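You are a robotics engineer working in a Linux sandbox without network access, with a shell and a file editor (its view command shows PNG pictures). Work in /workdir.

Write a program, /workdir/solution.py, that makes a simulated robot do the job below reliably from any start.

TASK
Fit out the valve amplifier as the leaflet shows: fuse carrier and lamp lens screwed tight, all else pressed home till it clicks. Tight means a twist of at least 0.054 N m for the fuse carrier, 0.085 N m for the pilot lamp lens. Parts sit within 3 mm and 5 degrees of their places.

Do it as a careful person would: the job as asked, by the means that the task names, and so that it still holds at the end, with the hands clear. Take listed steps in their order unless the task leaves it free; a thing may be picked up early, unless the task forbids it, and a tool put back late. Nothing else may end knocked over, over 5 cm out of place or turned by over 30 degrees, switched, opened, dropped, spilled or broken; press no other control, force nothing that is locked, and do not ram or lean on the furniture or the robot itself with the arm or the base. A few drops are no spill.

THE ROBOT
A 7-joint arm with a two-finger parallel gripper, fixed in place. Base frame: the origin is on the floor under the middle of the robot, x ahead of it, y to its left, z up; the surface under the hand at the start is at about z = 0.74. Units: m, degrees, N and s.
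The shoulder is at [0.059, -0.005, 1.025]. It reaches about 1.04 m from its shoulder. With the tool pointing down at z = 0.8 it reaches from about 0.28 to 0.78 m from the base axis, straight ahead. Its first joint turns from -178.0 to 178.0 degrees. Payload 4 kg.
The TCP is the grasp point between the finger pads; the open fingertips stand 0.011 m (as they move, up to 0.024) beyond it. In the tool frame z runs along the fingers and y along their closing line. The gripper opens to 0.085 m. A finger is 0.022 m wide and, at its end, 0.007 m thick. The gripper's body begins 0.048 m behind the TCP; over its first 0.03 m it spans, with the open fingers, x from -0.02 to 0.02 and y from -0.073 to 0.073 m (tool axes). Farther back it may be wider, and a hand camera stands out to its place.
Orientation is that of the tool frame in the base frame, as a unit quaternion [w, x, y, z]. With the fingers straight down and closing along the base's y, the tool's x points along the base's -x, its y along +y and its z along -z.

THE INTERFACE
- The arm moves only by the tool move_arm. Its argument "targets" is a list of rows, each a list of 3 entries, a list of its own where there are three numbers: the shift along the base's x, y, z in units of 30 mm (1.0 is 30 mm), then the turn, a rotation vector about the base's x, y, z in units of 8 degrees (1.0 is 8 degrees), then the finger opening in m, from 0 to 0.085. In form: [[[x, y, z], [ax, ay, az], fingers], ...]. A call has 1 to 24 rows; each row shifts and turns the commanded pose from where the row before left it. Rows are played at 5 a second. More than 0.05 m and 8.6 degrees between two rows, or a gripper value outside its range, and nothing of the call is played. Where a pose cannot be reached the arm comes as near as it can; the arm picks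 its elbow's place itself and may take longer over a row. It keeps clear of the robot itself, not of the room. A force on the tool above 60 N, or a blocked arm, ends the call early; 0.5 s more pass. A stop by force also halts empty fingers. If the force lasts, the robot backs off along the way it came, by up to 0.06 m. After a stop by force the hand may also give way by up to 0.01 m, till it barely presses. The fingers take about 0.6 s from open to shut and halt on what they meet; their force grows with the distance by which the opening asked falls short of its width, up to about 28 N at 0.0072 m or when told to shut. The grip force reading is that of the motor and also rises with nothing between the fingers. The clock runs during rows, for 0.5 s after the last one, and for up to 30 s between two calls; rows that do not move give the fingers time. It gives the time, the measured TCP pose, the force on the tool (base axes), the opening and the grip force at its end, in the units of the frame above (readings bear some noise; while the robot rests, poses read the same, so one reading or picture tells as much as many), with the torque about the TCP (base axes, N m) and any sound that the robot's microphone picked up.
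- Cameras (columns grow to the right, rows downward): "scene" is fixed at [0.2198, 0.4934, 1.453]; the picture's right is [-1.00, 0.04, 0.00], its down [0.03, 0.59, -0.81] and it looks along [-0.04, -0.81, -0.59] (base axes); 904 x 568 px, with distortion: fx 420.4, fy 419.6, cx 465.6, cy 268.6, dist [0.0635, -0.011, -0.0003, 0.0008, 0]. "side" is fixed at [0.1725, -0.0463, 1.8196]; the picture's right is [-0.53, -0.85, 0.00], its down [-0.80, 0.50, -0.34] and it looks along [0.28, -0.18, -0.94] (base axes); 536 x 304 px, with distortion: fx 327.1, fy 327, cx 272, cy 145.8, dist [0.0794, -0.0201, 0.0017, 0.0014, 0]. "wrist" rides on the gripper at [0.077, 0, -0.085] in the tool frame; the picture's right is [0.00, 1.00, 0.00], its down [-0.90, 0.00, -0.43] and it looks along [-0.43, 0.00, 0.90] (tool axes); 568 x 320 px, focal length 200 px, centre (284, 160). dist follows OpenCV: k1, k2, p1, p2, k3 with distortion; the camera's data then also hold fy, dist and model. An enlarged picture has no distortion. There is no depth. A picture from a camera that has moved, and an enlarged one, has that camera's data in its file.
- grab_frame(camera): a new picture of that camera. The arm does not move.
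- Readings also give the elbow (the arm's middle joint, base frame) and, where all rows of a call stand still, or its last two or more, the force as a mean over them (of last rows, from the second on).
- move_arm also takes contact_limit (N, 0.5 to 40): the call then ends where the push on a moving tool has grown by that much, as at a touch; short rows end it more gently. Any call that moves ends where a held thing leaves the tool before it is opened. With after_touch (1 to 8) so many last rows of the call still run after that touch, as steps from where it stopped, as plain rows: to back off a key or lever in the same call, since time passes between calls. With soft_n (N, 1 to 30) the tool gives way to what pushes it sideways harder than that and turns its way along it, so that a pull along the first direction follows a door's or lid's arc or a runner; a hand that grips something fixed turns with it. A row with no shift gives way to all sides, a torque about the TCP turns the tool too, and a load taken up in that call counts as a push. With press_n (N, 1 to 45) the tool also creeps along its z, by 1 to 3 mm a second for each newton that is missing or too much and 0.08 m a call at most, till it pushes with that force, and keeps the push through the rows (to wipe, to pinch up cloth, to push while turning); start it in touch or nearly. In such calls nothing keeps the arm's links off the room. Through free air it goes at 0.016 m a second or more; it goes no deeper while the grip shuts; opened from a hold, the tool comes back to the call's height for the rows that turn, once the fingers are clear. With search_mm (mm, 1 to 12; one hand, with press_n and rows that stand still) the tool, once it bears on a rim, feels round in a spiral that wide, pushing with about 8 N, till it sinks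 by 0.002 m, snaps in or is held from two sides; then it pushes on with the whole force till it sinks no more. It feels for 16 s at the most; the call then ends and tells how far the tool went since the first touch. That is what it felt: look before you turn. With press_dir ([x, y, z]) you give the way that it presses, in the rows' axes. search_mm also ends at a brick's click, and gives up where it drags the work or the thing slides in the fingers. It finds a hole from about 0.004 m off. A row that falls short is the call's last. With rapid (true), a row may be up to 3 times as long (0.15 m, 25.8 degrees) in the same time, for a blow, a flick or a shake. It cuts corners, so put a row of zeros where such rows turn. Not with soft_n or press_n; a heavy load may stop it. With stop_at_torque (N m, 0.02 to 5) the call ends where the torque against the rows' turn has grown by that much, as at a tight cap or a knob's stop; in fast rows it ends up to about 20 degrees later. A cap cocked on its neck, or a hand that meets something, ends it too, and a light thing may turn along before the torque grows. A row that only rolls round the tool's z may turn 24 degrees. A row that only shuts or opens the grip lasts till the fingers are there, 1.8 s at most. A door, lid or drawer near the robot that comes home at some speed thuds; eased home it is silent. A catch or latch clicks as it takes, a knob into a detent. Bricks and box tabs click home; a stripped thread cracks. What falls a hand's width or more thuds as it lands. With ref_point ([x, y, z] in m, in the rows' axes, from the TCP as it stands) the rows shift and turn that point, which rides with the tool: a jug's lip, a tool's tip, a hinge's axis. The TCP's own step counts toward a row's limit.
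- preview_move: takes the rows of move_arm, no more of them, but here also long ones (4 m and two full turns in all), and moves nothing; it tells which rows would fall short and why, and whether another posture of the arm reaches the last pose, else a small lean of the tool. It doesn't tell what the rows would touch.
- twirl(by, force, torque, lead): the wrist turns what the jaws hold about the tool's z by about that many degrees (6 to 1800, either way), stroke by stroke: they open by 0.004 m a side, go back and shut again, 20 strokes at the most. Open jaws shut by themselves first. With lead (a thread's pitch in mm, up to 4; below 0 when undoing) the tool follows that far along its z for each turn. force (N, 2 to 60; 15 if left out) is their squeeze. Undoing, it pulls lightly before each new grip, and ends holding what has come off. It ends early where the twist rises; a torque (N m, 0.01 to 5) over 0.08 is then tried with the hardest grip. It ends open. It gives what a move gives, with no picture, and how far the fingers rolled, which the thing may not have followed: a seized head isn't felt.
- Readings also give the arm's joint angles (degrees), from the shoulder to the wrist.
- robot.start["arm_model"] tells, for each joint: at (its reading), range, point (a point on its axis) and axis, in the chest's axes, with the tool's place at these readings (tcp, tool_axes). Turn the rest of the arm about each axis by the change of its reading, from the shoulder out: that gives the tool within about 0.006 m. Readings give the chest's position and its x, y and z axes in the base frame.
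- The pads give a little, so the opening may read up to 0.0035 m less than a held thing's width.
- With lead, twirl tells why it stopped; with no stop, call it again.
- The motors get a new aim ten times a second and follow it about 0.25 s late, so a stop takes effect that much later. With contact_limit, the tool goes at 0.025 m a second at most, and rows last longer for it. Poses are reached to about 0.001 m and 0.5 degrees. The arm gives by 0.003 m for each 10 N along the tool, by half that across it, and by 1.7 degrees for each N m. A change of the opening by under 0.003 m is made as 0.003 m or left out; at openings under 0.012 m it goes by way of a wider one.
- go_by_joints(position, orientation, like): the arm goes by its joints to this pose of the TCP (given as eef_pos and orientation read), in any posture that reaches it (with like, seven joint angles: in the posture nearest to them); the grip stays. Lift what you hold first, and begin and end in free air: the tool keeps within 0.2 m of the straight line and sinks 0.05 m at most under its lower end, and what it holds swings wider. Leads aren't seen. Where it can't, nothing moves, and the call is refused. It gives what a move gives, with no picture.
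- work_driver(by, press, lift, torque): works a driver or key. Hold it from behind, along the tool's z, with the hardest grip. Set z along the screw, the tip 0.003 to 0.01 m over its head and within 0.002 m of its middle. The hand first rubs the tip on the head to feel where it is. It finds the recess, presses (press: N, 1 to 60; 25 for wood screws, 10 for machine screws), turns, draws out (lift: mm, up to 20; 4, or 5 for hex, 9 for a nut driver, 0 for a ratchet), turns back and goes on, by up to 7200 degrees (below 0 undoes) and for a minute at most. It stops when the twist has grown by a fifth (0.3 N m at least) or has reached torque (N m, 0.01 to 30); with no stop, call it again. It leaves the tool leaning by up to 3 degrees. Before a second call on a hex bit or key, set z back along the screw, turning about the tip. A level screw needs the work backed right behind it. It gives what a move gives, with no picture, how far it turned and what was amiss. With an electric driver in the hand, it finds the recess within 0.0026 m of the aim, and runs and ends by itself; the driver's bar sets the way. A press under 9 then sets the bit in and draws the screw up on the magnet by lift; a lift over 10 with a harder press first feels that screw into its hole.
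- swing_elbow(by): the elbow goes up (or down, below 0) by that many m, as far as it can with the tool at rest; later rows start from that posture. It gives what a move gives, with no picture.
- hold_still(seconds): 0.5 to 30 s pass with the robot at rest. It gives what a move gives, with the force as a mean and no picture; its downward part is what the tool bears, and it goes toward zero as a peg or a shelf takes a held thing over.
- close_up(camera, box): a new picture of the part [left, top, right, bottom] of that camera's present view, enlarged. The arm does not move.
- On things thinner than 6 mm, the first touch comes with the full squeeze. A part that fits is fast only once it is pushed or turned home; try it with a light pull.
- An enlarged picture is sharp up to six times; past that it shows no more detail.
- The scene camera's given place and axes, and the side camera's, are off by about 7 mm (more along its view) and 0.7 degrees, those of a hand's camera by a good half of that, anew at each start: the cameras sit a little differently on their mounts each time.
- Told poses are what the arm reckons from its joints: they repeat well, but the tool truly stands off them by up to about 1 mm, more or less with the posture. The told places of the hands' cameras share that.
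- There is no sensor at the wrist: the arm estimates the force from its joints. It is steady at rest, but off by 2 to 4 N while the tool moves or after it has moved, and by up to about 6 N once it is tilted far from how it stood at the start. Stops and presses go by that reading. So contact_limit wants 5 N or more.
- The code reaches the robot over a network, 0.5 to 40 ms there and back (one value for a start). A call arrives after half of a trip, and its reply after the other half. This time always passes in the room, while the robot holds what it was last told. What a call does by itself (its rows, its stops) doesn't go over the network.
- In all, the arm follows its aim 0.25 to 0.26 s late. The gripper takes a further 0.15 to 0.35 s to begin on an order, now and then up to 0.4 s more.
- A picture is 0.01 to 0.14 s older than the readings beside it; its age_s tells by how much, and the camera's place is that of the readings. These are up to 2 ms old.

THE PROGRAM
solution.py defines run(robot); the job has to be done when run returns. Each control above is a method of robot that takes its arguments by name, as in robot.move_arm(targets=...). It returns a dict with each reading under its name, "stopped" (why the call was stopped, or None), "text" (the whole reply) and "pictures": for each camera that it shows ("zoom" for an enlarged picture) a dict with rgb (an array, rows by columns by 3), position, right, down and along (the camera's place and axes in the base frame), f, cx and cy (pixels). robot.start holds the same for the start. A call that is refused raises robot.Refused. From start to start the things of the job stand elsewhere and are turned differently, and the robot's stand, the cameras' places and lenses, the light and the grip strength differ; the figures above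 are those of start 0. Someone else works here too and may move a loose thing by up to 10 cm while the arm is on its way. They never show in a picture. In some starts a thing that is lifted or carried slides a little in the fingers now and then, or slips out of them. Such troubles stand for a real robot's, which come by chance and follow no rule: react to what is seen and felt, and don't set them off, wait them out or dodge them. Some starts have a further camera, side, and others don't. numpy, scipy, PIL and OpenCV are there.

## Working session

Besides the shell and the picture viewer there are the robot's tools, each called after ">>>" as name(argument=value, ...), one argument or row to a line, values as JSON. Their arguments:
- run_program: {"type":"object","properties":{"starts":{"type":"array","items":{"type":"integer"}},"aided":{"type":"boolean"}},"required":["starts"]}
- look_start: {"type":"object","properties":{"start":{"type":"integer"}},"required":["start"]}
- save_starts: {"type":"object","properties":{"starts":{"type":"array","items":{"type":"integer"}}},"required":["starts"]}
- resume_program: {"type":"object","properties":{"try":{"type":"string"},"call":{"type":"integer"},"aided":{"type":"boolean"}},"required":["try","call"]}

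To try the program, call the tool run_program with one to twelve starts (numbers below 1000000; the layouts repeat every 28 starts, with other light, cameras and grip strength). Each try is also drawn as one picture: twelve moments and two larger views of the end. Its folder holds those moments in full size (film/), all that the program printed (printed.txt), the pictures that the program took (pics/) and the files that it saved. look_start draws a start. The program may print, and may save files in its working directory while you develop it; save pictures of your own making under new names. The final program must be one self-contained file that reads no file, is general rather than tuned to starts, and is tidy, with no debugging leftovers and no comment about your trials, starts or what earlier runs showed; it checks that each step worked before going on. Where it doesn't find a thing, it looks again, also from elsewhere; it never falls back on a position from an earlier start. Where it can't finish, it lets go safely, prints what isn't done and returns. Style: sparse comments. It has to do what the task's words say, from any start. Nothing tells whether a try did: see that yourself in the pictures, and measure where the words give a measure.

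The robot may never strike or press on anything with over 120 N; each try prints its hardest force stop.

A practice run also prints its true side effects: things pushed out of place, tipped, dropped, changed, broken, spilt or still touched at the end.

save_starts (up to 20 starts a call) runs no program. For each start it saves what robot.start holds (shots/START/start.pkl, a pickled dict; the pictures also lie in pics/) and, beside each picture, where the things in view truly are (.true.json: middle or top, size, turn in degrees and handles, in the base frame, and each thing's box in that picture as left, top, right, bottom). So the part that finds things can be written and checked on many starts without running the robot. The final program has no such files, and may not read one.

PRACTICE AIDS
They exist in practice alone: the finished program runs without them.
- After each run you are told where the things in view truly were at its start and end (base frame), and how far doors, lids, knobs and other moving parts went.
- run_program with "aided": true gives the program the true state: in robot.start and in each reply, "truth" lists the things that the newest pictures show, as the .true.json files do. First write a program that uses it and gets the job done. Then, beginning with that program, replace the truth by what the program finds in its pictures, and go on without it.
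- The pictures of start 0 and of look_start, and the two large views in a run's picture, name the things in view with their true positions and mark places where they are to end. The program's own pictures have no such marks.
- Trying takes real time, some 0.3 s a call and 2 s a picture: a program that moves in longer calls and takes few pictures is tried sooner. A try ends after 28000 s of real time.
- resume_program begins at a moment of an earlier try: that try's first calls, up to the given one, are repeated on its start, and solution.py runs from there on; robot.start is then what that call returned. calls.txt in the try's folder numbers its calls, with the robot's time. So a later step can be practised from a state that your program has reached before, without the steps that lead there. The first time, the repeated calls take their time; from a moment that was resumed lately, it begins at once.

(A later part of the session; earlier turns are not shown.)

>>> run_program(
  starts=[0],
  aided=true,
)

```text
start 0: the program ran to its end; ended at 13 s after 10 calls; force stops 0; side effects: none; picture: runs/005_start0/film.png
truly, at the start (base frame, m): valve shield middle [0.677, 0.015, 0.754], turned 132.0 degrees; small valve middle [0.812, -0.027, 0.79], turned -135.0 degrees; valve shield middle [0.629, -0.002, 0.754], turned 106.0 degrees; small valve middle [0.765, -0.074, 0.79], turned -135.0 degrees; fluted knob middle [0.349, -0.325, 0.749], turned 139.0 degrees; valve shield middle [0.819, 0.045, 0.763], turned 70.0 degrees; black-based power valve middle [0.823, -0.266, 0.769], turned -118.0 degrees; black-based power valve middle [0.778, -0.226, 0.769], turned -56.0 degrees; small valve middle [0.718, -0.12, 0.79], turned -135.0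 degrees; brown-based rectifier valve middle [0.815, -0.123, 0.804], turned -135.0 degrees; fuse carrier middle [0.273, -0.652, 0.756], turned -41.0 degrees; pilot bulb middle [0.299, -0.61, 0.788], turned -135.0 degrees; fluted knob middle [0.169, -0.487, 0.749], turned -92.0 degrees; pilot lamp lens middle [0.214, -0.525, 0.769], turned -135.0 degrees; fluted knob middle [0.147, -0.557, 0.749], turned 1.0 degrees; fluted knob middle [0.238, -0.409, 0.749], turned -51.0 degrees
truly, at the end (base frame, m): valve shield middle [0.677, 0.015, 0.754], turned 132.0 degrees; small valve middle [0.812, -0.027, 0.79], turned -135.0 degrees; valve shield middle [0.629, -0.002, 0.754], turned 106.0 degrees; small valve middle [0.765, -0.074, 0.79], turned -135.0 degrees; fluted knob middle [0.349, -0.325, 0.749], turned 139.0 degrees; valve shield middle [0.819, 0.045, 0.763], turned 70.0 degrees; black-based power valve middle [0.823, -0.266, 0.769], turned -118.0 degrees; black-based power valve middle [0.778, -0.226, 0.769], turned -56.0 degrees; small valve middle [0.718, -0.12, 0.79], turned -135.0 degrees; brown-based rectifier valve middle [0.815, -0.123, 0.804], turned -135.0 degrees; fuse carrier middle [0.273, -0.652, 0.756], turned -41.0 degrees; pilot bulb middle [0.299, -0.61, 0.788], turned -135.0 degrees; fluted knob middle [0.169, -0.487, 0.749], turned -92.0 degrees; pilot lamp lens middle [0.214, -0.525, 0.769], turned -135.0 degrees; fluted knob middle [0.147, -0.557, 0.749], turned 1.0 degrees; fluted knob middle [0.238, -0.409, 0.749], turned -51.0 degrees
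 []
1.196047067642212
time: 9.4
eef_pos: [0.4498, -0.2499, 0.9997]
orientation: [0.001, 0.966, -0.259, 0.002]
force: [-0.3, 1.2, -0.3]
ft_torque: [0.05, -0.03, 0.04]
width: 0.0852
grasp_force: 0.0
joint angles: [-44.8, 24.3, -17.9, 85.6, 7.7, 71.1, -4.1]
elbow: [0.1782, -0.1252, 1.4089]
chest position: [0.0001, -0.0001, 1.0249]
chest axes: [[1.0, 0.0, 0.0], [0.0, 1.0, 0.0], [0.0, 0.0, 1.0]]
{'stopped': None, 'time': 9.4, 'eef_pos': [0.4498, -0.2499, 0.9997], 'orientation': [0.001, 0.966, -0.259, 0.002], 'force': [-0.3, 1.2, -0.3], 'ft_torque': [0.05, -0.03, 0.04], 'width': 0.0852, 'grasp_force': 0.0, 'joint angles': [-44.8, 24.3, -17.9, 85.6, 7.7, 71.1, -4.1], 'elbow': [0.1782, -0.1252, 1.4089], 'chest position': [0.0001, -0.0001, 1.0249], 'chest axes': [[1.0, 0.0, 0.0], [0.0, 1.0, 0.0], [0.0, 0.0, 1.0]]} []
0.9336936473846436
{'stopped': None, 'time': 11.7, 'eef_pos': [0.4498, -0.2498, 0.9998], 'orientation': [0.0, 0.966, -0.259, 0.002], 'force': [-0.3, 1.2, -0.3], 'mean force': [-0.29, 1.19, -0.29], 'ft_torque': [0.05, -0.04, 0.04], 'width': 0.0, 'grasp_force': 22.7, 'joint angles': [-44.7, 24.3, -17.9, 85.6, 7.7, 71.1, -4.1], 'elbow': [0.1782, -0.1252, 1.4089], "joints allow a turn about the tool's z of": [190.0, -230.0], 'chest position': [0.0001, -0.0001, 1.0249], 'chest axes': [[1.0, 0.0, 0.0], [0.0, 1.0, 0.0], [0.0, 0.0, 1.0]]} []
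1.116314172744751
{'stopped': None, 'time': 12.8, 'eef_pos': [0.4498, -0.2498, 0.9998], 'orientation': [0.0, 0.966, -0.259, 0.002], 'force': [-0.3, 1.2, -0.3], 'mean force': [-0.28, 1.18, -0.28], 'ft_torque': [0.05, -0.03, 0.04], 'width': 0.03, 'grasp_force': 0.0, 'joint angles': [-44.7, 24.3, -17.9, 85.6, 7.7, 71.1, -4.1], 'elbow': [0.1782, -0.1252, 1.4089], "joints allow a turn about the tool's z of": [190.0, -230.0], 'chest position': [0.0001, -0.0001, 1.0249], 'chest axes': [[1.0, 0.0, 0.0], [0.0, 1.0, 0.0], [0.0, 0.0, 1.0]]} []
[{'name': 'valve shield', 'centre': [0.677, 0.015, 0.754], 'size': [0.028, 0.028, 0.06], 'yaw': 132.0, 'tilt': 90, 'foot_top_z': [0.74, 0.768]}, {'name': 'small valve', 'centre': [0.812, -0.027, 0.79], 'size': [0.021, 0.021, 0.055], 'yaw': -135.0, 'tilt': 0, 'foot_top_z': [0.762, 0.817]}, {'name': 'valve shield', 'centre': [0.629, -0.002, 0.754], 'size': [0.028, 0.028, 0.06], 'yaw': 106.0, 'tilt': 90, 'foot_top_z': [0.74, 0.768]}, {'name': 'small valve', 'centre': [0.765, -0.074, 0.79], 'size': [0.021, 0.021, 0.055], 'yaw': -135.0, 'tilt': 0, 'foot_top_z': [0.762, 0.817]}, {'name': 'fluted kno
```

```bash
cd /workdir; sed -n '20,200p' runs/005_start0/printed.txt | cut -c1-420 | head -24; ls runs/005_start0/pics; ls -la /runs 2>&1 | head -3
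```

```text
0.6322622299194336
{'stopped': None, 'time': 5.3, 'eef_pos': [0.4286, -0.2294, 1.0377], 'orientation': [0.001, 0.744, -0.668, 0.0], 'force': [-0.4, -0.3, 0.4], 'ft_torque': [0.15, -0.1, 0.0], 'width': 0.0852, 'grasp_force': 0.0, 'joint angles': [-24.3, 17.9, 10.6, 86.6, -3.2, 75.8, -48.7], 'elbow': [0.176, -0.0591, 1.4251], "joints allow a turn about the tool's z of": [180.0, -240.0], 'chest position': [0.0001, -0.0001, 1.0249], 'chest
1.1084725856781006
{'stopped': None, 'time': 6.3, 'eef_pos': [0.4285, -0.2295, 1.0382], 'orientation': [0.001, 0.744, -0.668, 0.001], 'force': [-0.2, -0.3, 0.2], 'mean force': [-0.25, -0.27, 0.14], 'ft_torque': [0.13, -0.08, -0.02], 'width': 0.0852, 'grasp_force': 0.0, 'joint angles': [-24.3, 17.8, 10.6, 86.7, -3.2, 75.7, -48.7], 'elbow': [0.176, -0.0579, 1.4251], 'chest position': [0.0001, -0.0001, 1.0249], 'chest axes': [[1.0, 0.0, 0
0.7846822738647461
{'stopped': None, 'taken': ''} ['wrist']
0.39174628257751465
{'stopped': None, '2.84 times; it has an f, cx and cy of its own': ''} ['zoom']
0.41597914695739746
would fall short: row 1 (row 1: joint 4 at its end (1 is at the shoulder); short by 0.325 m and 0.0 degrees; no clear posture reaches the last pose from here)
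{'stopped': None, 'would fall short': 'row 1 (row 1: joint 4 at its end (1 is at the shoulder); short by 0.325 m and 0.0 degrees; no clear posture reaches the last pose from here)'} []
1.196047067642212
time: 9.4
eef_pos: [0.4498, -0.2499, 0.9997]
orientation: [0.001, 0.966, -0.259, 0.002]
force: [-0.3, 1.2, -0.3]
ft_torque: [0.05, -0.03, 0.04]
width: 0.0852
grasp_force: 0.0
joint angles: [-44.8, 24.3, -17.9, 85.6, 7.7, 71.1, -4.1]
elbow: [0.1782, -0.1252, 1.4089]
chest position: [0.0001, -0.0001, 1.0249]
chest axes: [[1.0, 0.0, 0.0], [0.0, 1.0, 0.0], [0.0, 0.0, 1.0]]
{'stopped': None, 'time': 9.4, 'eef_pos': [0.4498, -0.2499, 0.9997], 'orientation': [0.001, 0.966, -0.259, 0.002], 'force': [-0.3, 1.2, -0.3], 'ft_torque': [0.05, -0.03, 0.04], 'width': 0.0852, 'grasp_force': 0.0, 'joint angles': [-44.8, 24.3, -17.9, 85.6, 7.7, 71.1, -4.1], 'elbow': [0.1782, -0.1252, 1.4089], 'chest position': [0.0001, -0.0001, 1.0249], 'chest axes': [[1.0, 0.0, 0.0], [0.0, 1.0, 0.0], [0.0, 0.0, 1.0]
000_scene.json
000_scene.png
000_side.json
000_side.png
000_wrist.json
000_wrist.png
006_wrist.json
006_wrist.png
007_zoom.json
007_zoom.png
ls: cannot access '/runs': No such file or directory
```

```bash
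mkdir -p /workdir/dev; cd /workdir; python3 - <<'EOF'
import pickle,numpy as np
np.set_printoptions(precision=4,suppress=True,linewidth=160)
from scipy.spatial.transform import Rotation as Ro
for s in (0,2,9):
    d=pickle.load(open(f'shots/{s}/start.pkl','rb')); m=d['arm_model']
    P=np.array(m['point']);A=np.array(m['axis']);A/=np.linalg.norm(A,axis=1)[:,None]
    tcp=np.array(m['tcp']);ax=np.array(m['tool_axes'])
    # bring to zero config
    for i in range(7):
        R=Ro.from_rotvec(A[i]*np.radians(-m['at'][i])).as_matrix()
        P[i+1:]=(P[i+1:]-P[i])@R.T+P[i];A[i+1:]=A[i+1:]@R.T;tcp=R@(tcp-P[i])+P[i];ax=ax@R.T
    print(np.hstack([P,A]));print(tcp);print(ax)
EOF
cat > dev/lib0.py <<'EOF'
import numpy as np, pickle, time
from scipy.spatial.transform import Rotation as Ro
np.set_printoptions(precision=4,suppress=True,linewidth=160)
def quat2R(q): return Ro.from_quat([q[1],q[2],q[3],q[0]]).as_matrix()
def R2quat(R):
    x,y,z,w=Ro.from_matrix(R).as_quat(); return [float(w),float(x),float(y),float(z)]
def rot(v,deg): 
    v=np.asarray(v,float); return Ro.from_rotvec(v/np.linalg.norm(v)*np.radians(deg)).as_matrix()
def tool(az,tilt=0):
    """tool x toward azimuth az; fingers lean toward az by tilt"""
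    return rot([0,0,1],az)@rot([0,1,0],-tilt)@np.diag([1.,-1,-1])
class Bot:
    def __init__(s,robot):
        s.r=robot; s.last=robot.start; s.w=0.085; s.shots=[]
    @property
    def p(s): return np.array(s.last['eef_pos'])
    @property
    def R(s): return quat2R(s.last['orientation'])
    def call(s,name,**kw):
        r=getattr(s.r,name)(**kw)
        if 'eef_pos' in r: s.last=r
        return r
    def brief(s,tag=''):
        r=s.last
        skip=('time','eef_pos','orientation','force','ft_torque','width','grasp_force','joint angles','elbow','joints allow','chest','mean force')
        extra=[l for l in r['text'].split('\n') if not l.startswith(skip)]
        print(tag,r['time'],r['eef_pos'],'F',r['force'],'T',r['ft_torque'],'w',r['width'],r['grasp_force'],'J',r['joint angles'],extra)
    def goto(s,p,R=None,w=None,step=0.03,ang=8,settle=1,**kw):
        if w is not None: s.w=w
        dp=np.asarray(p,float)-s.p
        dr=np.zeros(3) if R is None else np.degrees(Ro.from_matrix(R@s.R.T).as_rotvec())
        n=int(max(1,np.ceil(np.linalg.norm(dp)/step),np.ceil(np.linalg.norm(dr)/ang)))
        rows=[[(dp/n/0.03).tolist(),(dr/n/8).tolist(),s.w]]*n+[[[0,0,0],[0,0,0],s.w]]*settle
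        for i in range(0,len(rows),24):
            r=s.call('move_arm',targets=rows[i:i+24],**kw)
            if r['stopped']: print('STOPPED',r['stopped']); break
        return r
    def rel(s,d,**kw): return s.goto(s.p+np.array(d),**kw)
    def grip(s,w,n=1):
        s.w=w; return s.call('move_arm',targets=[[[0,0,0],[0,0,0],w]]*n)
    def joints(s,p,R,like=None):
        az=np.degrees(np.arctan2(p[1],p[0]-0.06))
        return s.call('go_by_joints',position=[float(x) for x in p],orientation=R2quat(R),like=like or [az,25,0,80,0,70,0])
    def shot(s,cam='wrist',box=None,tag=''):
        if box is None: r=s.r.grab_frame(camera=cam); pic=r['pictures'][cam]
        else: r=s.r.close_up(camera=cam,box=[float(b) for b in box]); pic=r['pictures']['zoom']
        pic=dict(pic); pic.update(tag=tag,cam=cam,p=s.p,R=s.R,w=s.last['width'],truth=r.get('truth'),q=s.last['joint angles']); s.shots.append(pic); return pic
    def pix(s,X):
        Rt=s.R; c=s.p+Rt@np.array([0.077,0,-0.085]); d=Rt.T@(np.asarray(X)-c)
        z=d@[-0.43,0,0.903]
        return 284+200.3*d[1]/z,160+200.3*(d@[-0.903,0,-0.43])/z
    def zoom(s,X,k,tag=''):
        u,v=s.pix(X); a,b=284/k,160/k
        u=np.clip(u,a,568-a); v=np.clip(v,b,320-b)
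        return s.shot('wrist',[u-a,v-b,u+a,v+b],tag)
    def view(s,X,dist,az,tilt=25.5):
        R=tool(az,tilt); al=R@np.array([-0.43,0,0.903])
        return np.asarray(X)-al*dist-R@np.array([0.077,0,-0.085]),R
    def save(s,name='shots.pkl'): pickle.dump(s.shots,open(name,'wb'))
def frame(robot):
    t=[t for t in robot.start['truth'] if t['name']=='pilot bulb'][0]
    Rz=rot([0,0,1],t['yaw']); o=np.array(t['centre']); o[2]=0
    o=o-Rz@np.array([0.39,0,0])
    return (lambda x,y,z:o+Rz@np.array([x,y,z])),t['yaw']
EOF
cat > solution.py <<'EOF'
import sys; sys.path.insert(0,'/workdir/dev')
from lib0 import *
def run(robot):
    b=Bot(robot); A,yaw=frame(robot); out=yaw+90
    p,R=b.view(A(0,0,0.80),0.28,out); b.joints(p,R); b.brief()
    for (x,y,az,tilt,d) in [(0,0,0,25.5,0.28),(0,0,0,5,0.26),(0,0,70,15,0.27),(0,0,-70,15,0.27),(0,-0.02,140,5,0.28),(0,-0.02,0,45,0.3),(-0.1,0,-20,25,0.22),(0.1,0,20,25,0.22)]:
        p,R=b.view(A(x,y,0.80),d,out+az,tilt); b.goto(p,R,settle=3); b.brief()
        b.shot(tag='wide')
        for xx in (-0.12,0,0.12):
            for yy in (-0.04,0.04):
                b.zoom(A(xx,yy,0.80),4,tag='amp')
    for (x,y) in [(0.3,0),(0.38,-0.1),(-0.3,0),(0.15,-0.17),(-0.3,-0.17)]:
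      for az,tilt in ((0,25.5),(-40 if x<0 else 60,20)):
        p,R=b.view(A(x,y,0.76),0.28,out+az,tilt); b.goto(p,R,settle=3); b.brief()
        b.shot(tag='wide')
        for xx in (-0.06,0.06):
            for yy in (-0.04,0.04):
                b.zoom(A(x+xx,y+yy,0.77),3.5,tag='parts')
    b.save()
EOF
```

```text
[[ 0.06    0.     -0.1284  0.      0.      1.    ]
 [ 0.06   -0.0054 -0.     -0.0001  1.      0.    ]
 [ 0.06   -0.0118  0.2104  0.     -0.     -1.    ]
 [ 0.0599 -0.0054  0.4208 -0.0002  1.      0.    ]
 [ 0.06    0.001   0.6293 -0.      0.     -1.    ]
 [ 0.06    0.0011  0.7352 -0.0002  1.      0.0001]
 [ 0.06    0.0013  0.9027  0.      0.0001 -1.    ]]
[0.0601 0.0012 1.0447]
[[-1.     -0.0002 -0.    ]
 [ 0.0002 -1.     -0.0001]
 [-0.     -0.0001  1.    ]]
[[ 0.06    0.     -0.1284  0.      0.      1.    ]
 [ 0.06   -0.0054  0.      0.      1.      0.    ]
 [ 0.06   -0.0117  0.2104  0.0001  0.     -1.    ]
 [ 0.0599 -0.0054  0.4207  0.0001  1.      0.    ]
 [ 0.0599  0.001   0.6292 -0.      0.     -1.    ]
 [ 0.0599  0.0012  0.7351  0.0001  1.     -0.    ]
 [ 0.0599  0.0014  0.9026 -0.      0.     -1.    ]]
[0.0599 0.0013 1.0446]
[[-1.      0.0001  0.0001]
 [-0.0001 -1.     -0.    ]
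 [ 0.     -0.      1.    ]]
[[ 0.06    0.     -0.1284  0.      0.      1.    ]
 [ 0.06   -0.0053  0.     -0.      1.      0.    ]
 [ 0.06   -0.0118  0.2104 -0.      0.0001 -1.    ]
 [ 0.06   -0.0054  0.4207 -0.0001  1.      0.0001]
 [ 0.06    0.0009  0.6293 -0.0001  0.0001 -1.    ]
 [ 0.06    0.0011  0.7352 -0.0001  1.      0.0001]
 [ 0.0601  0.0013  0.9026 -0.      0.     -1.    ]]
[0.0601 0.0013 1.0447]
[[-1. -0.  0.]
 [ 0. -1. -0.]
 [ 0. -0.  1.]]
```

>>> run_program(
  starts=[0],
  aided=true,
)

```text
start 0: the program ran to its end; ended at 70 s after 127 calls; force stops 0; side effects: none; picture: runs/006_start0/film.png
truly, at the start (base frame, m): valve shield middle [0.677, 0.015, 0.754], turned 132.0 degrees; small valve middle [0.812, -0.027, 0.79], turned -135.0 degrees; valve shield middle [0.629, -0.002, 0.754], turned 106.0 degrees; small valve middle [0.765, -0.074, 0.79], turned -135.0 degrees; fluted knob middle [0.349, -0.325, 0.749], turned 139.0 degrees; valve shield middle [0.819, 0.045, 0.763], turned 70.0 degrees; black-based power valve middle [0.823, -0.266, 0.769], turned -118.0 degrees; black-based power valve middle [0.778, -0.226, 0.769], turned -56.0 degrees; small valve middle [0.718, -0.12, 0.79], turned -135.0 degrees; brown-based rectifier valve middle [0.815, -0.123, 0.804], turned -135.0 degrees; fuse carrier middle [0.273, -0.652, 0.756], turned -41.0 degrees; pilot bulb middle [0.299, -0.61, 0.788], turned -135.0 degrees; fluted knob middle [0.169, -0.487, 0.749], turned -92.0 degrees; pilot lamp lens middle [0.214, -0.525, 0.769], turned -135.0 degrees; fluted knob middle [0.147, -0.557, 0.749], turned 1.0 degrees; fluted knob middle [0.238, -0.409, 0.749], turned -51.0 degrees
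truly, at the end (base frame, m): valve shield middle [0.677, 0.015, 0.754], turned 132.0 degrees; small valve middle [0.812, -0.027, 0.79], turned -135.0 degrees; valve shield middle [0.629, -0.002, 0.754], turned 106.0 degrees; small valve middle [0.765, -0.074, 0.79], turned -135.0 degrees; fluted knob middle [0.349, -0.325, 0.749], turned 139.0 degrees; valve shield middle [0.819, 0.045, 0.763], turned 70.0 degrees; black-based power valve middle [0.823, -0.266, 0.769], turned -118.0 degrees; black-based power valve middle [0.778, -0.226, 0.769], turned -56.0 degrees; small valve middle [0.718, -0.12, 0.79], turned -135.0 degrees; brown-based rectifier valve middle [0.815, -0.123, 0.804], turned -135.0 degrees; fuse carrier middle [0.273, -0.652, 0.756], turned -41.0 degrees; pilot bulb middle [0.299, -0.61, 0.788], turned -135.0 degrees; fluted knob middle [0.169, -0.487, 0.749], turned -92.0 degrees; pilot lamp lens middle [0.214, -0.525, 0.769], turned -135.0 degrees; fluted knob middle [0.147, -0.557, 0.749], turned 1.0 degrees; fluted knob middle [0.238, -0.409, 0.749], turned -51.0 degrees
.9, -9.0, 55.1, 7.7, 74.7, -15.9] []
 12.7 [0.5719, -0.3356, 0.9627] F [-0.7, -0.6, -0.5] T [0.33, -0.28, -0.06] w 0.0852 0.0 J [-55.1, 44.0, -31.6, 64.6, 9.1, 67.9, 54.8] []
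 17.7 [0.5759, -0.332, 0.9631] F [1.4, 0.8, 0.6] T [0.06, 0.21, 0.04] w 0.0852 0.0 J [-19.1, 45.3, 14.5, 56.2, 4.8, 78.2, -86.3] []
 22.4 [0.559, -0.2981, 0.968] F [-1.1, 0.7, -0.5] T [0.13, -0.2, -0.03] w 0.0852 0.3 J [-6.0, 69.8, 103.2, 54.6, -78.2, 117.2, -175.0] ['out of reach, approached as far as the arm can: row 17 (row 17: joint 6, 7 at its end (1 is at the shoulder); short by 0.002 m and 7.0 degrees)']
 23.4 [0.5573, -0.2971, 0.9682] F [-0.6, 1.0, -0.1] T [0.11, 0.02, 0.03] w 0.0852 0.0 J [-5.7, 69.7, 103.2, 55.3, -78.0, 117.2, -175.5] ['out of reach, approached as far as the arm can: row 1 (row 1: joint 6, 7 at its end (1 is at the shoulder); short by 0.002 m and 7.0 degrees)']
 29.9 [0.6312, -0.2354, 0.9102] F [0.0, 0.7, 0.7] T [0.09, 0.05, -0.02] w 0.0852 0.0 J [22.7, 55.5, 72.2, 84.7, -46.3, 54.0, -15.3] []
 32.9 [0.4748, -0.3917, 0.9106] F [1.3, -0.5, 0.6] T [0.38, 0.3, -0.04] w 0.0852 0.1 J [-20.2, 34.1, 43.1, 101.2, -55.4, 42.5, 67.9] []
 35.7 [0.3392, -0.5233, 0.9301] F [0.5, 0.6, -0.4] T [0.04, 0.19, -0.15] w 0.0852 0.0 J [-35.8, 36.6, 49.8, 96.1, -57.4, 48.6, 65.6] []
 38.6 [0.3461, -0.55, 0.9325] F [-1.7, -0.7, -0.5] T [0.22, -0.27, -0.03] w 0.0852 0.1 J [-57.5, 48.9, 34.4, 61.4, -46.0, 81.9, 106.7] []
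 41.5 [0.2119, -0.5093, 0.9304] F [0.8, -0.3, -0.8] T [0.31, 0.15, -0.28] w 0.0852 0.0 J [-48.1, 30.6, 49.7, 105.5, -57.9, 49.6, 83.1] []
 44.5 [0.2187, -0.5365, 0.9323] F [-0.7, -0.5, 0.9] T [0.2, 0.0, -0.07] w 0.0852 0.0 J [-66.1, 43.9, 35.9, 72.4, -43.3, 81.4, 121.3] []
 51.1 [0.7636, -0.1, 0.9299] F [-0.8, 0.7, 0.8] T [0.0, -0.1, -0.02] w 0.0852 0.0 J [24.3, 58.0, 63.3, 62.5, -41.3, 60.1, -19.2] []
 53.9 [0.7832, -0.1048, 0.932] F [1.0, 0.6, 0.0] T [0.05, 0.28, -0.11] w 0.0852 0.0 J [1.5, 73.1, 66.5, 2.4, -45.5, 101.9, -76.7] []
 59.4 [0.3257, -0.2975, 0.9307] F [0.7, 0.2, 0.1] T [0.11, 0.04, -0.28] w 0.0852 0.0 J [-2.2, 9.4, 54.8, 131.7, -35.4, 20.8, 40.5] []
 62.3 [0.3316, -0.3237, 0.9321] F [-2.1, -0.4, -0.6] T [0.19, -0.1, 0.02] w 0.0852 0.1 J [-40.9, 21.5, 31.0, 109.6, -37.8, 56.2, 107.5] []
 66.8 [0.6446, 0.0216, 0.9302] F [-0.8, 0.5, 0.2] T [0.18, -0.13, -0.15] w 0.0852 0.0 J [47.0, 45.1, 60.7, 88.9, -27.0, 47.9, -31.6] []
 69.4 [0.6641, 0.0141, 0.9327] F [0.0, 1.1, 0.9] T [-0.01, 0.04, -0.18] w 0.0852 0.1 J [36.9, 58.4, 67.4, 61.4, -33.0, 80.6, -69.4] []
```

```bash
cd /workdir; cat > dev/mont.py <<'EOF'
import sys,pickle,cv2,numpy as np
def mont(ims,cols=3,name='/workdir/tmp/m.png',size=(568,320),labels=None):
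    ims=[cv2.resize(np.ascontiguousarray(i),size,interpolation=cv2.INTER_AREA) if i.shape[1::-1]!=size else i.copy() for i in ims]
    if labels is not None:
        for i,l in zip(ims,labels): cv2.putText(i,str(l),(4,16),0,0.5,(255,255,0),1)
    while len(ims)%cols: ims.append(np.zeros_like(ims[0]))
    cv2.imwrite(name,np.vstack([np.hstack(ims[i:i+cols]) for i in range(0,len(ims),cols)])[:,:,::-1])
if __name__=='__main__':
    S=pickle.load(open(sys.argv[1],'rb')); idx=eval(sys.argv[2]) if len(sys.argv)>2 else range(len(S))
    mont([S[i]['rgb'] for i in idx],cols=int(sys.argv[3]) if len(sys.argv)>3 else 3,labels=[f"{i} {S[i].get('tag','')}" for i in idx])
EOF
python3 dev/mont.py runs/006_start0/shots.pkl "range(0,9)"
```

```text
(no output)
```

View /workdir/tmp/m.png

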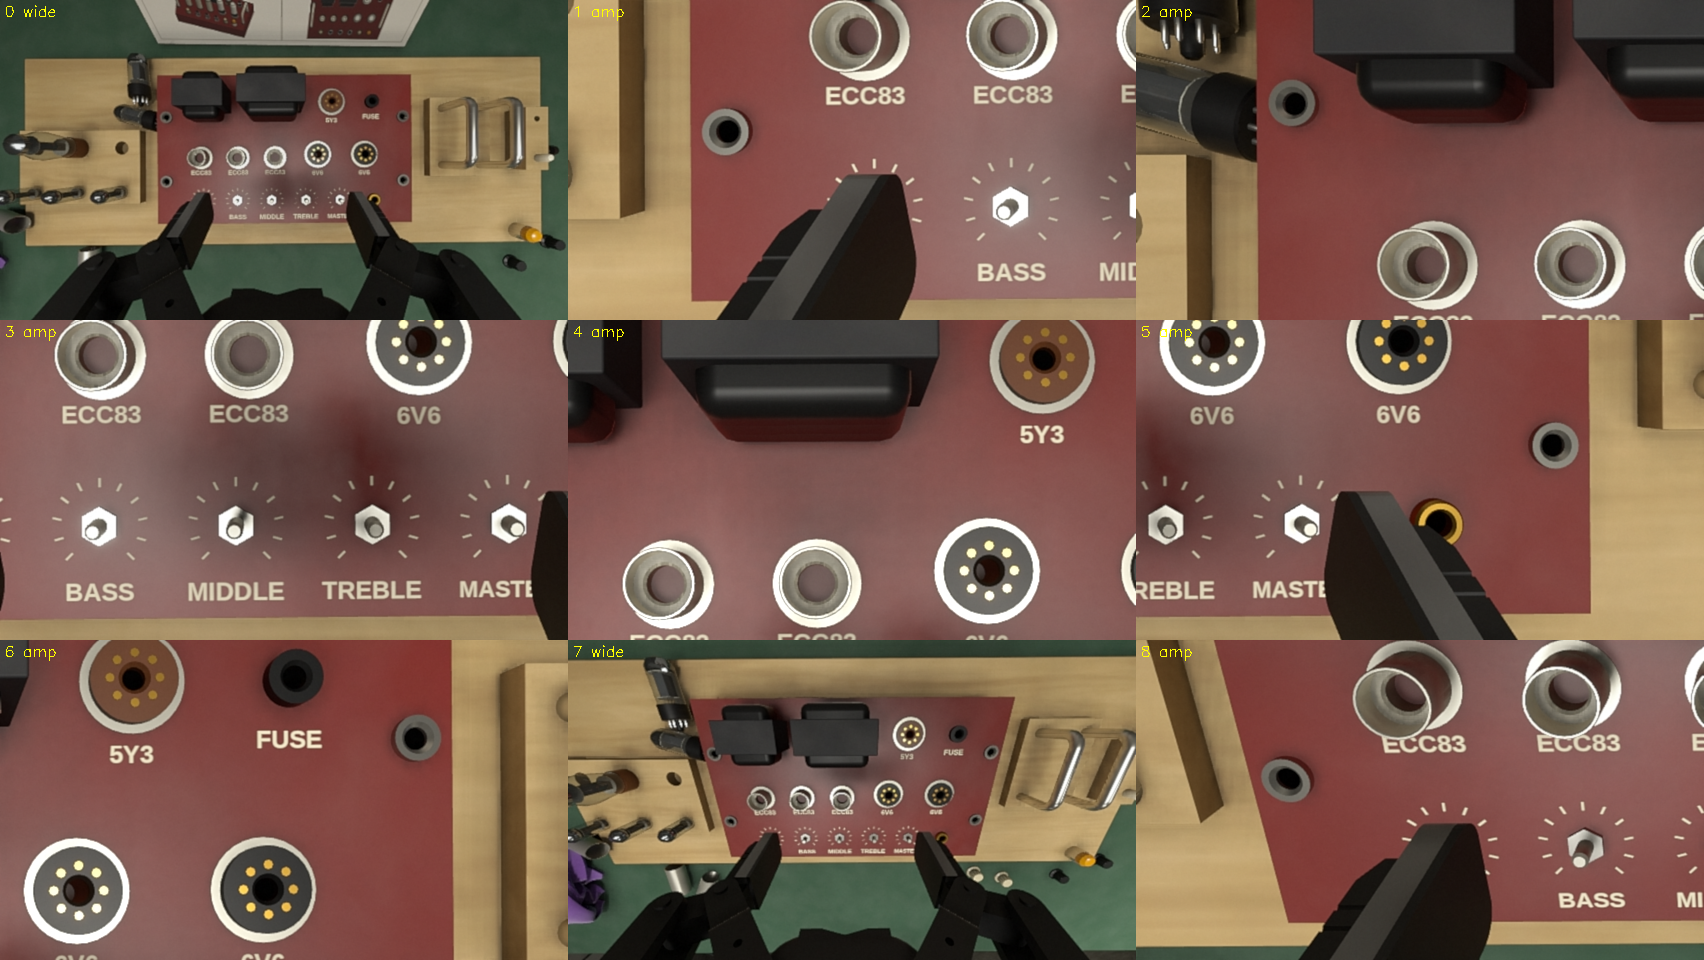

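```bash
cd /workdir; python3 dev/mont.py runs/006_start0/shots.pkl "[56,57,58,59,60,66,67,69,70,76,77,78,79,80,82,85,87,89]"
```

```text
(no output)
```

View /workdir/tmp/m.png

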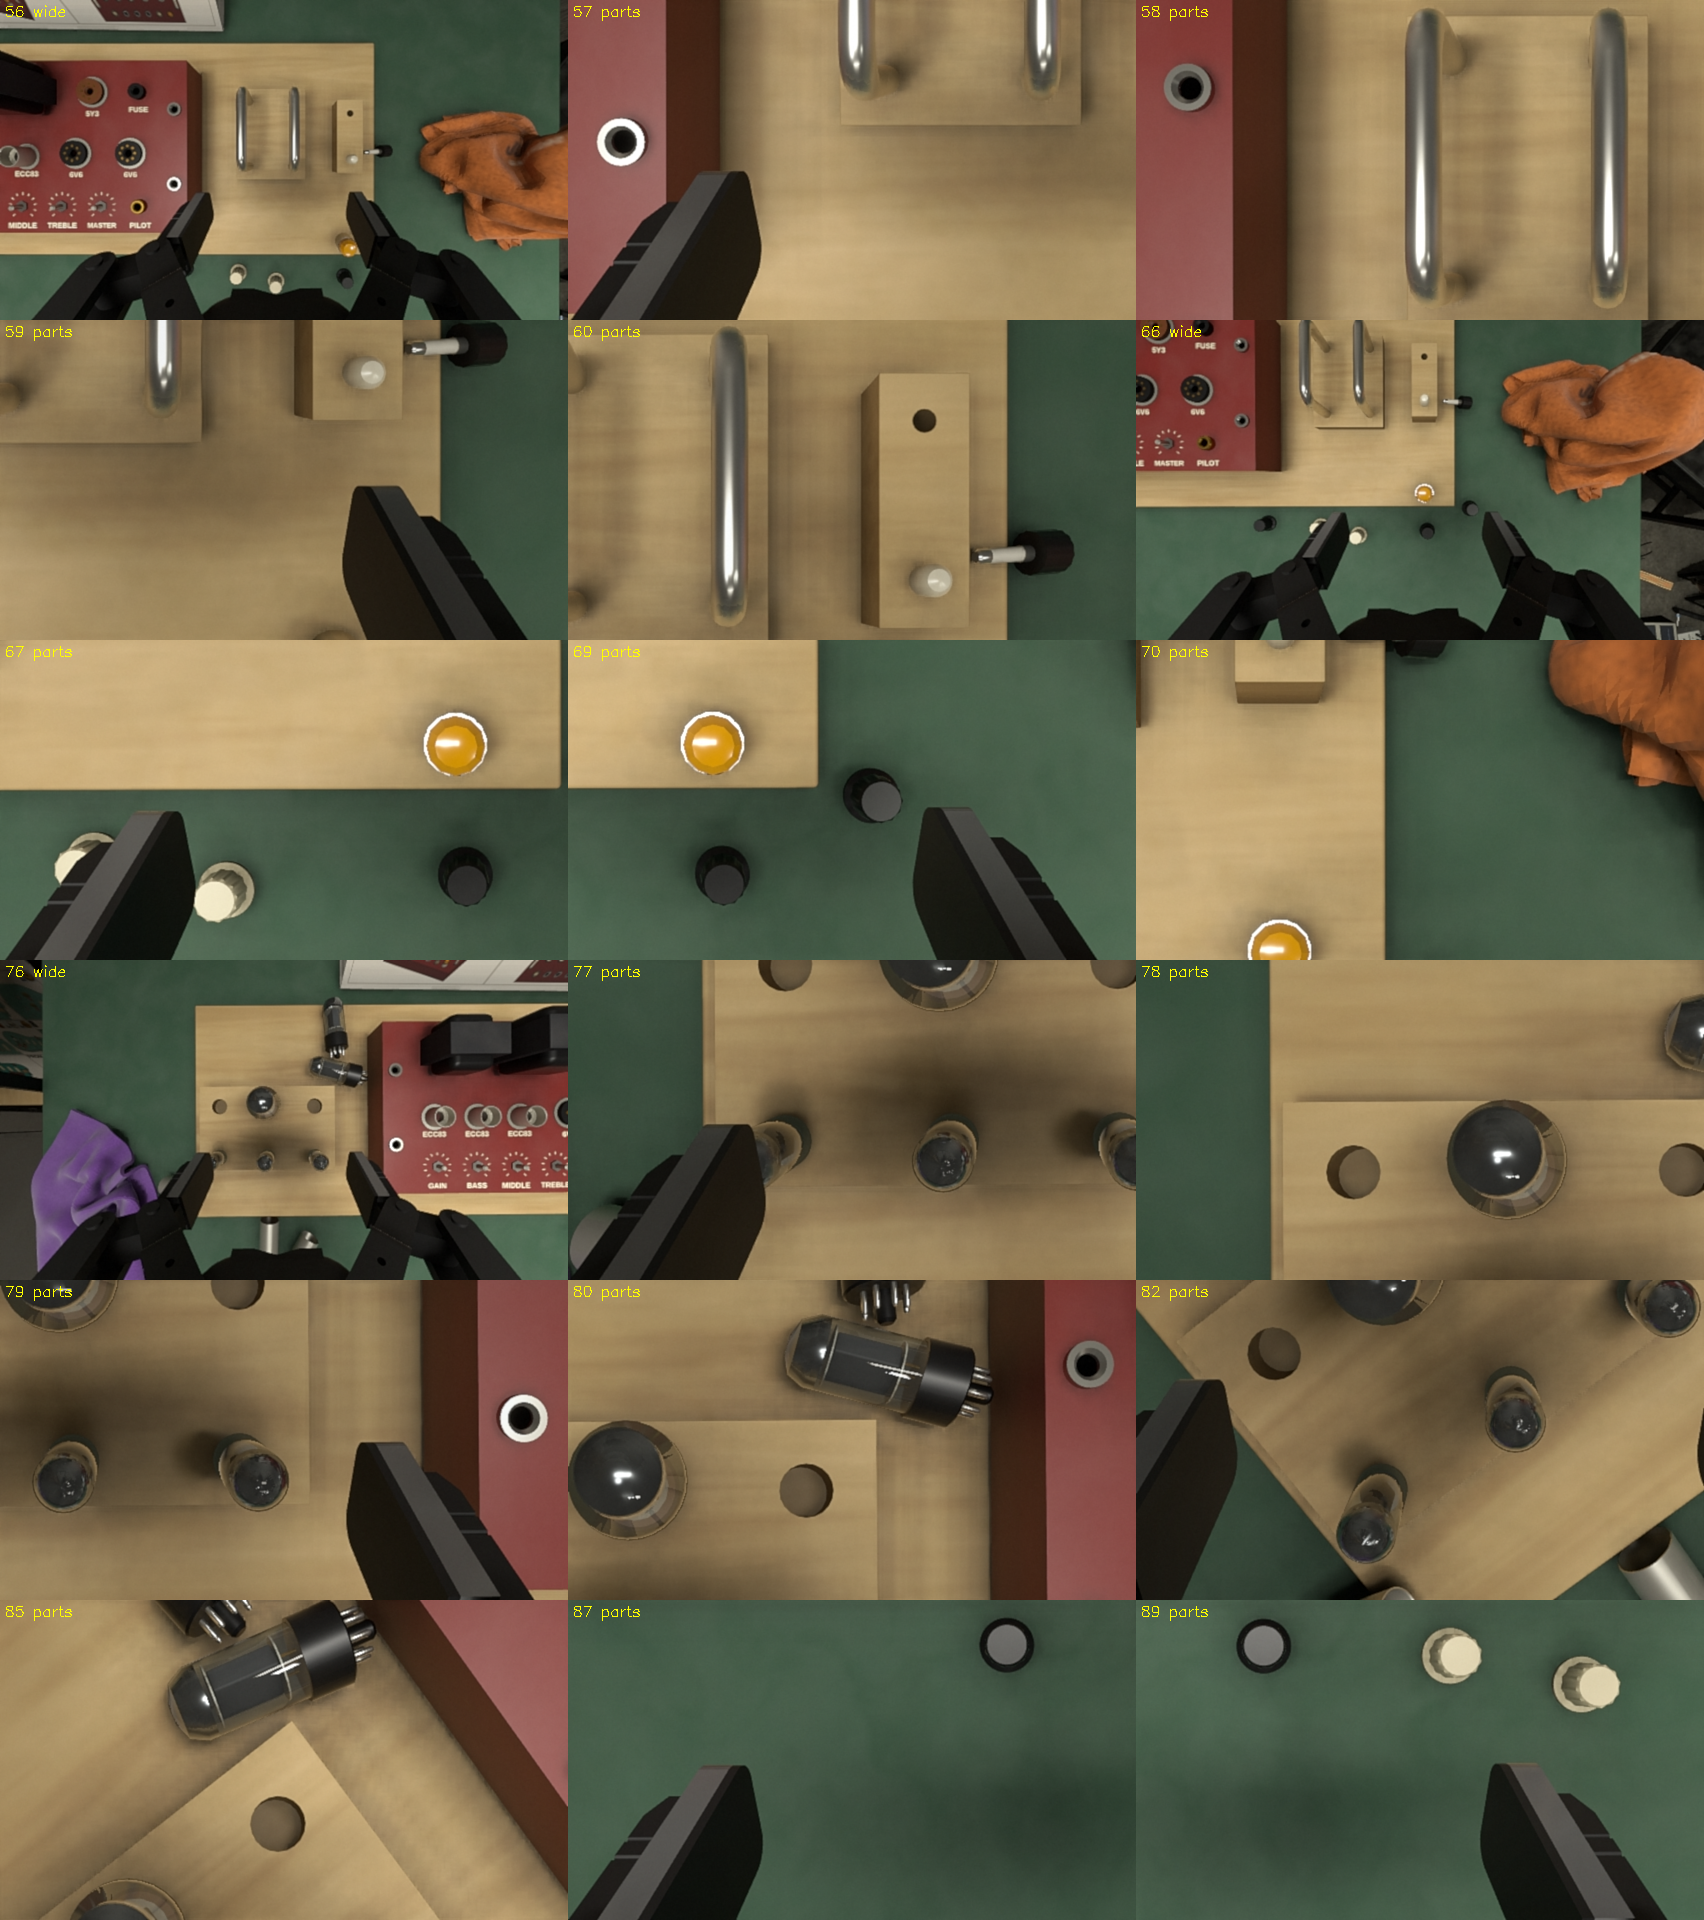

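```bash
cd /workdir; cat > dev/ba0.py <<'EOF'
import sys; sys.path.insert(0,'/workdir/dev')
from lib0 import *
import cv2
from scipy.optimize import least_squares
S=pickle.load(open('/workdir/runs/006_start0/shots.pkl','rb'))
Rz=rot([0,0,1],-135); O=np.array([0.299,-0.61,0])-Rz@[0.39,0,0]
def cam(s,he):
    C=np.array([s['right'],s['down'],s['along']]).T
    U,_,V=np.linalg.svd(C);C=U@V
    return s['position']+C@he[:3], C@Ro.from_rotvec(he[3:6]).as_matrix()
def proj(s,he,X):
    c,C=cam(s,he); d=(np.atleast_2d(X)@Rz.T+O-c)@C
    return np.c_[s['cx']+s['f']*d[:,0]/d[:,2],s['cy']+s['f']*d[:,1]/d[:,2]]
def back(s,he,uv,z):
    c,C=cam(s,he); uv=np.atleast_2d(uv); d=np.c_[(uv[:,0]-s['cx'])/s['f'],(uv[:,1]-s['cy'])/s['f'],np.ones(len(uv))]@C.T
    return (c+d*((z-c[2])/d[:,2])[:,None]-O)@Rz
def ortho(s,he,z,x0=-0.2,x1=0.2,y0=-0.12,y1=0.12,res=0.00025):
    xs=np.arange(x0,x1,res);ys=np.arange(y1,y0,-res);X,Y=np.meshgrid(xs,ys)
    uv=proj(s,he,np.c_[X.ravel(),Y.ravel(),np.full(X.size,z)]).astype(np.float32).reshape(*X.shape,2)-0.5
    return cv2.remap(s['rgb'],uv[...,0],uv[...,1],cv2.INTER_LINEAR)
if __name__=='__main__':
    amp=[s for s in S if s['tag']=='amp']
    he=np.zeros(6);z=0.80
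    sift=cv2.SIFT_create(contrastThreshold=0.03)
    F=[]
    for s in amp:
        o=ortho(s,he,z); g=o[...,1]
        k,d=sift.detectAndCompute(g,cv2.erode((o.sum(2)>0).astype(np.uint8),np.ones((21,21))))
        pts=np.array([p.pt for p in k]); sz=np.array([p.size for p in k])
        X=np.c_[-0.2+pts[:,0]*0.00025,0.12-pts[:,1]*0.00025,np.full(len(pts),z)]
        F.append((X,d,proj(s,he,X),sz))
    M=[]
    for i in range(len(amp)):
        for j in range(i):
            if np.linalg.norm(amp[i]['position']-amp[j]['position'])<0.01: continue
            D=np.linalg.norm(F[i][1][:,None]-F[j][1][None],axis=2); G=np.linalg.norm(F[i][0][:,None]-F[j][0][None],axis=2)
            D[G>0.012]=1e9
            for a in range(len(D)):
                o=np.argsort(D[a])[:2]
                if D[a,o[0]]<130 and D[a,o[0]]<0.6*D[a,o[1]] and F[i][3][a]<12: M.append((i,j,*F[i][2][a],*F[j][2][o[0]]))
    M=np.array(M);print(len(M))
    def res(x):
        A=np.zeros((len(M),3));B=A.copy()
        for i,s in enumerate(amp):
            m=M[:,0]==i
            if m.any():A[m]=back(s,x,M[m,2:4],x[6])
            m=M[:,1]==i
            if m.any():B[m]=back(s,x,M[m,4:6],x[6])
        return ((A-B)[:,:2]*1000).ravel()
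    x=np.r_[he,z]
    for sc in (2,0.5,0.2):
        r=least_squares(res,x,loss='cauchy',f_scale=sc,x_scale=0.001);x=r.x
        print(x[:3]*1000,np.degrees(x[3:6]),x[6],np.percentile(abs(r.fun),[25,50,75,90]))
    np.save('/workdir/tmp/he0.npy',x)
    O_=np.array([ortho(s,x,x[6]) for s in amp]).astype(np.float32); O_[O_.sum(3)<60]=np.nan
    m=np.nan_to_num(np.nanmedian(O_,0)).astype(np.uint8)
    cv2.imwrite('/workdir/tmp/ortho.png',m[:,:,::-1])
EOF
python3 dev/ba0.py 2>&1 | grep -v Warn
```

```text
(no output)
```

View /workdir/tmp/ortho.png

```text
The path /workdir/tmp/ortho.png does not exist. Please provide a valid path.
```

```bash
cd /workdir; python3 - <<'EOF'
s=open('dev/ba0.py').read()
i=s.index("    O_=np.array([ortho")
s=s[:i]+'''    O_=np.array([ortho(s,x,x[6]) for s in amp]); m=np.zeros(O_.shape[1:],np.uint8)
    for r in range(0,len(m),40):
        o=O_[:,r:r+40].astype(np.float32); o[o.sum(3)<60]=np.nan
        m[r:r+40]=np.nan_to_num(np.nanmedian(o,0))
    cv2.imwrite('/workdir/tmp/ortho.png',m[:,:,::-1])
'''
open('dev/ba0.py','w').write(s)
EOF
python3 -u -W ignore dev/ba0.py
```

```text
18313
[ 2.7091  0.5446 -6.6247] [-0.089   0.1593  0.1669] 0.8038201244256039 [0.0542 0.1248 0.2756 1.6638]
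[ 2.6513  0.4796 -6.6877] [-0.1037  0.1705  0.1691] 0.8038240882993978 [0.0555 0.1251 0.2729 1.6648]
[ 2.6455  0.4694 -6.6343] [-0.1033  0.1693  0.1677] 0.8037812777540311 [0.0524 0.1227 0.2745 1.6657]
```

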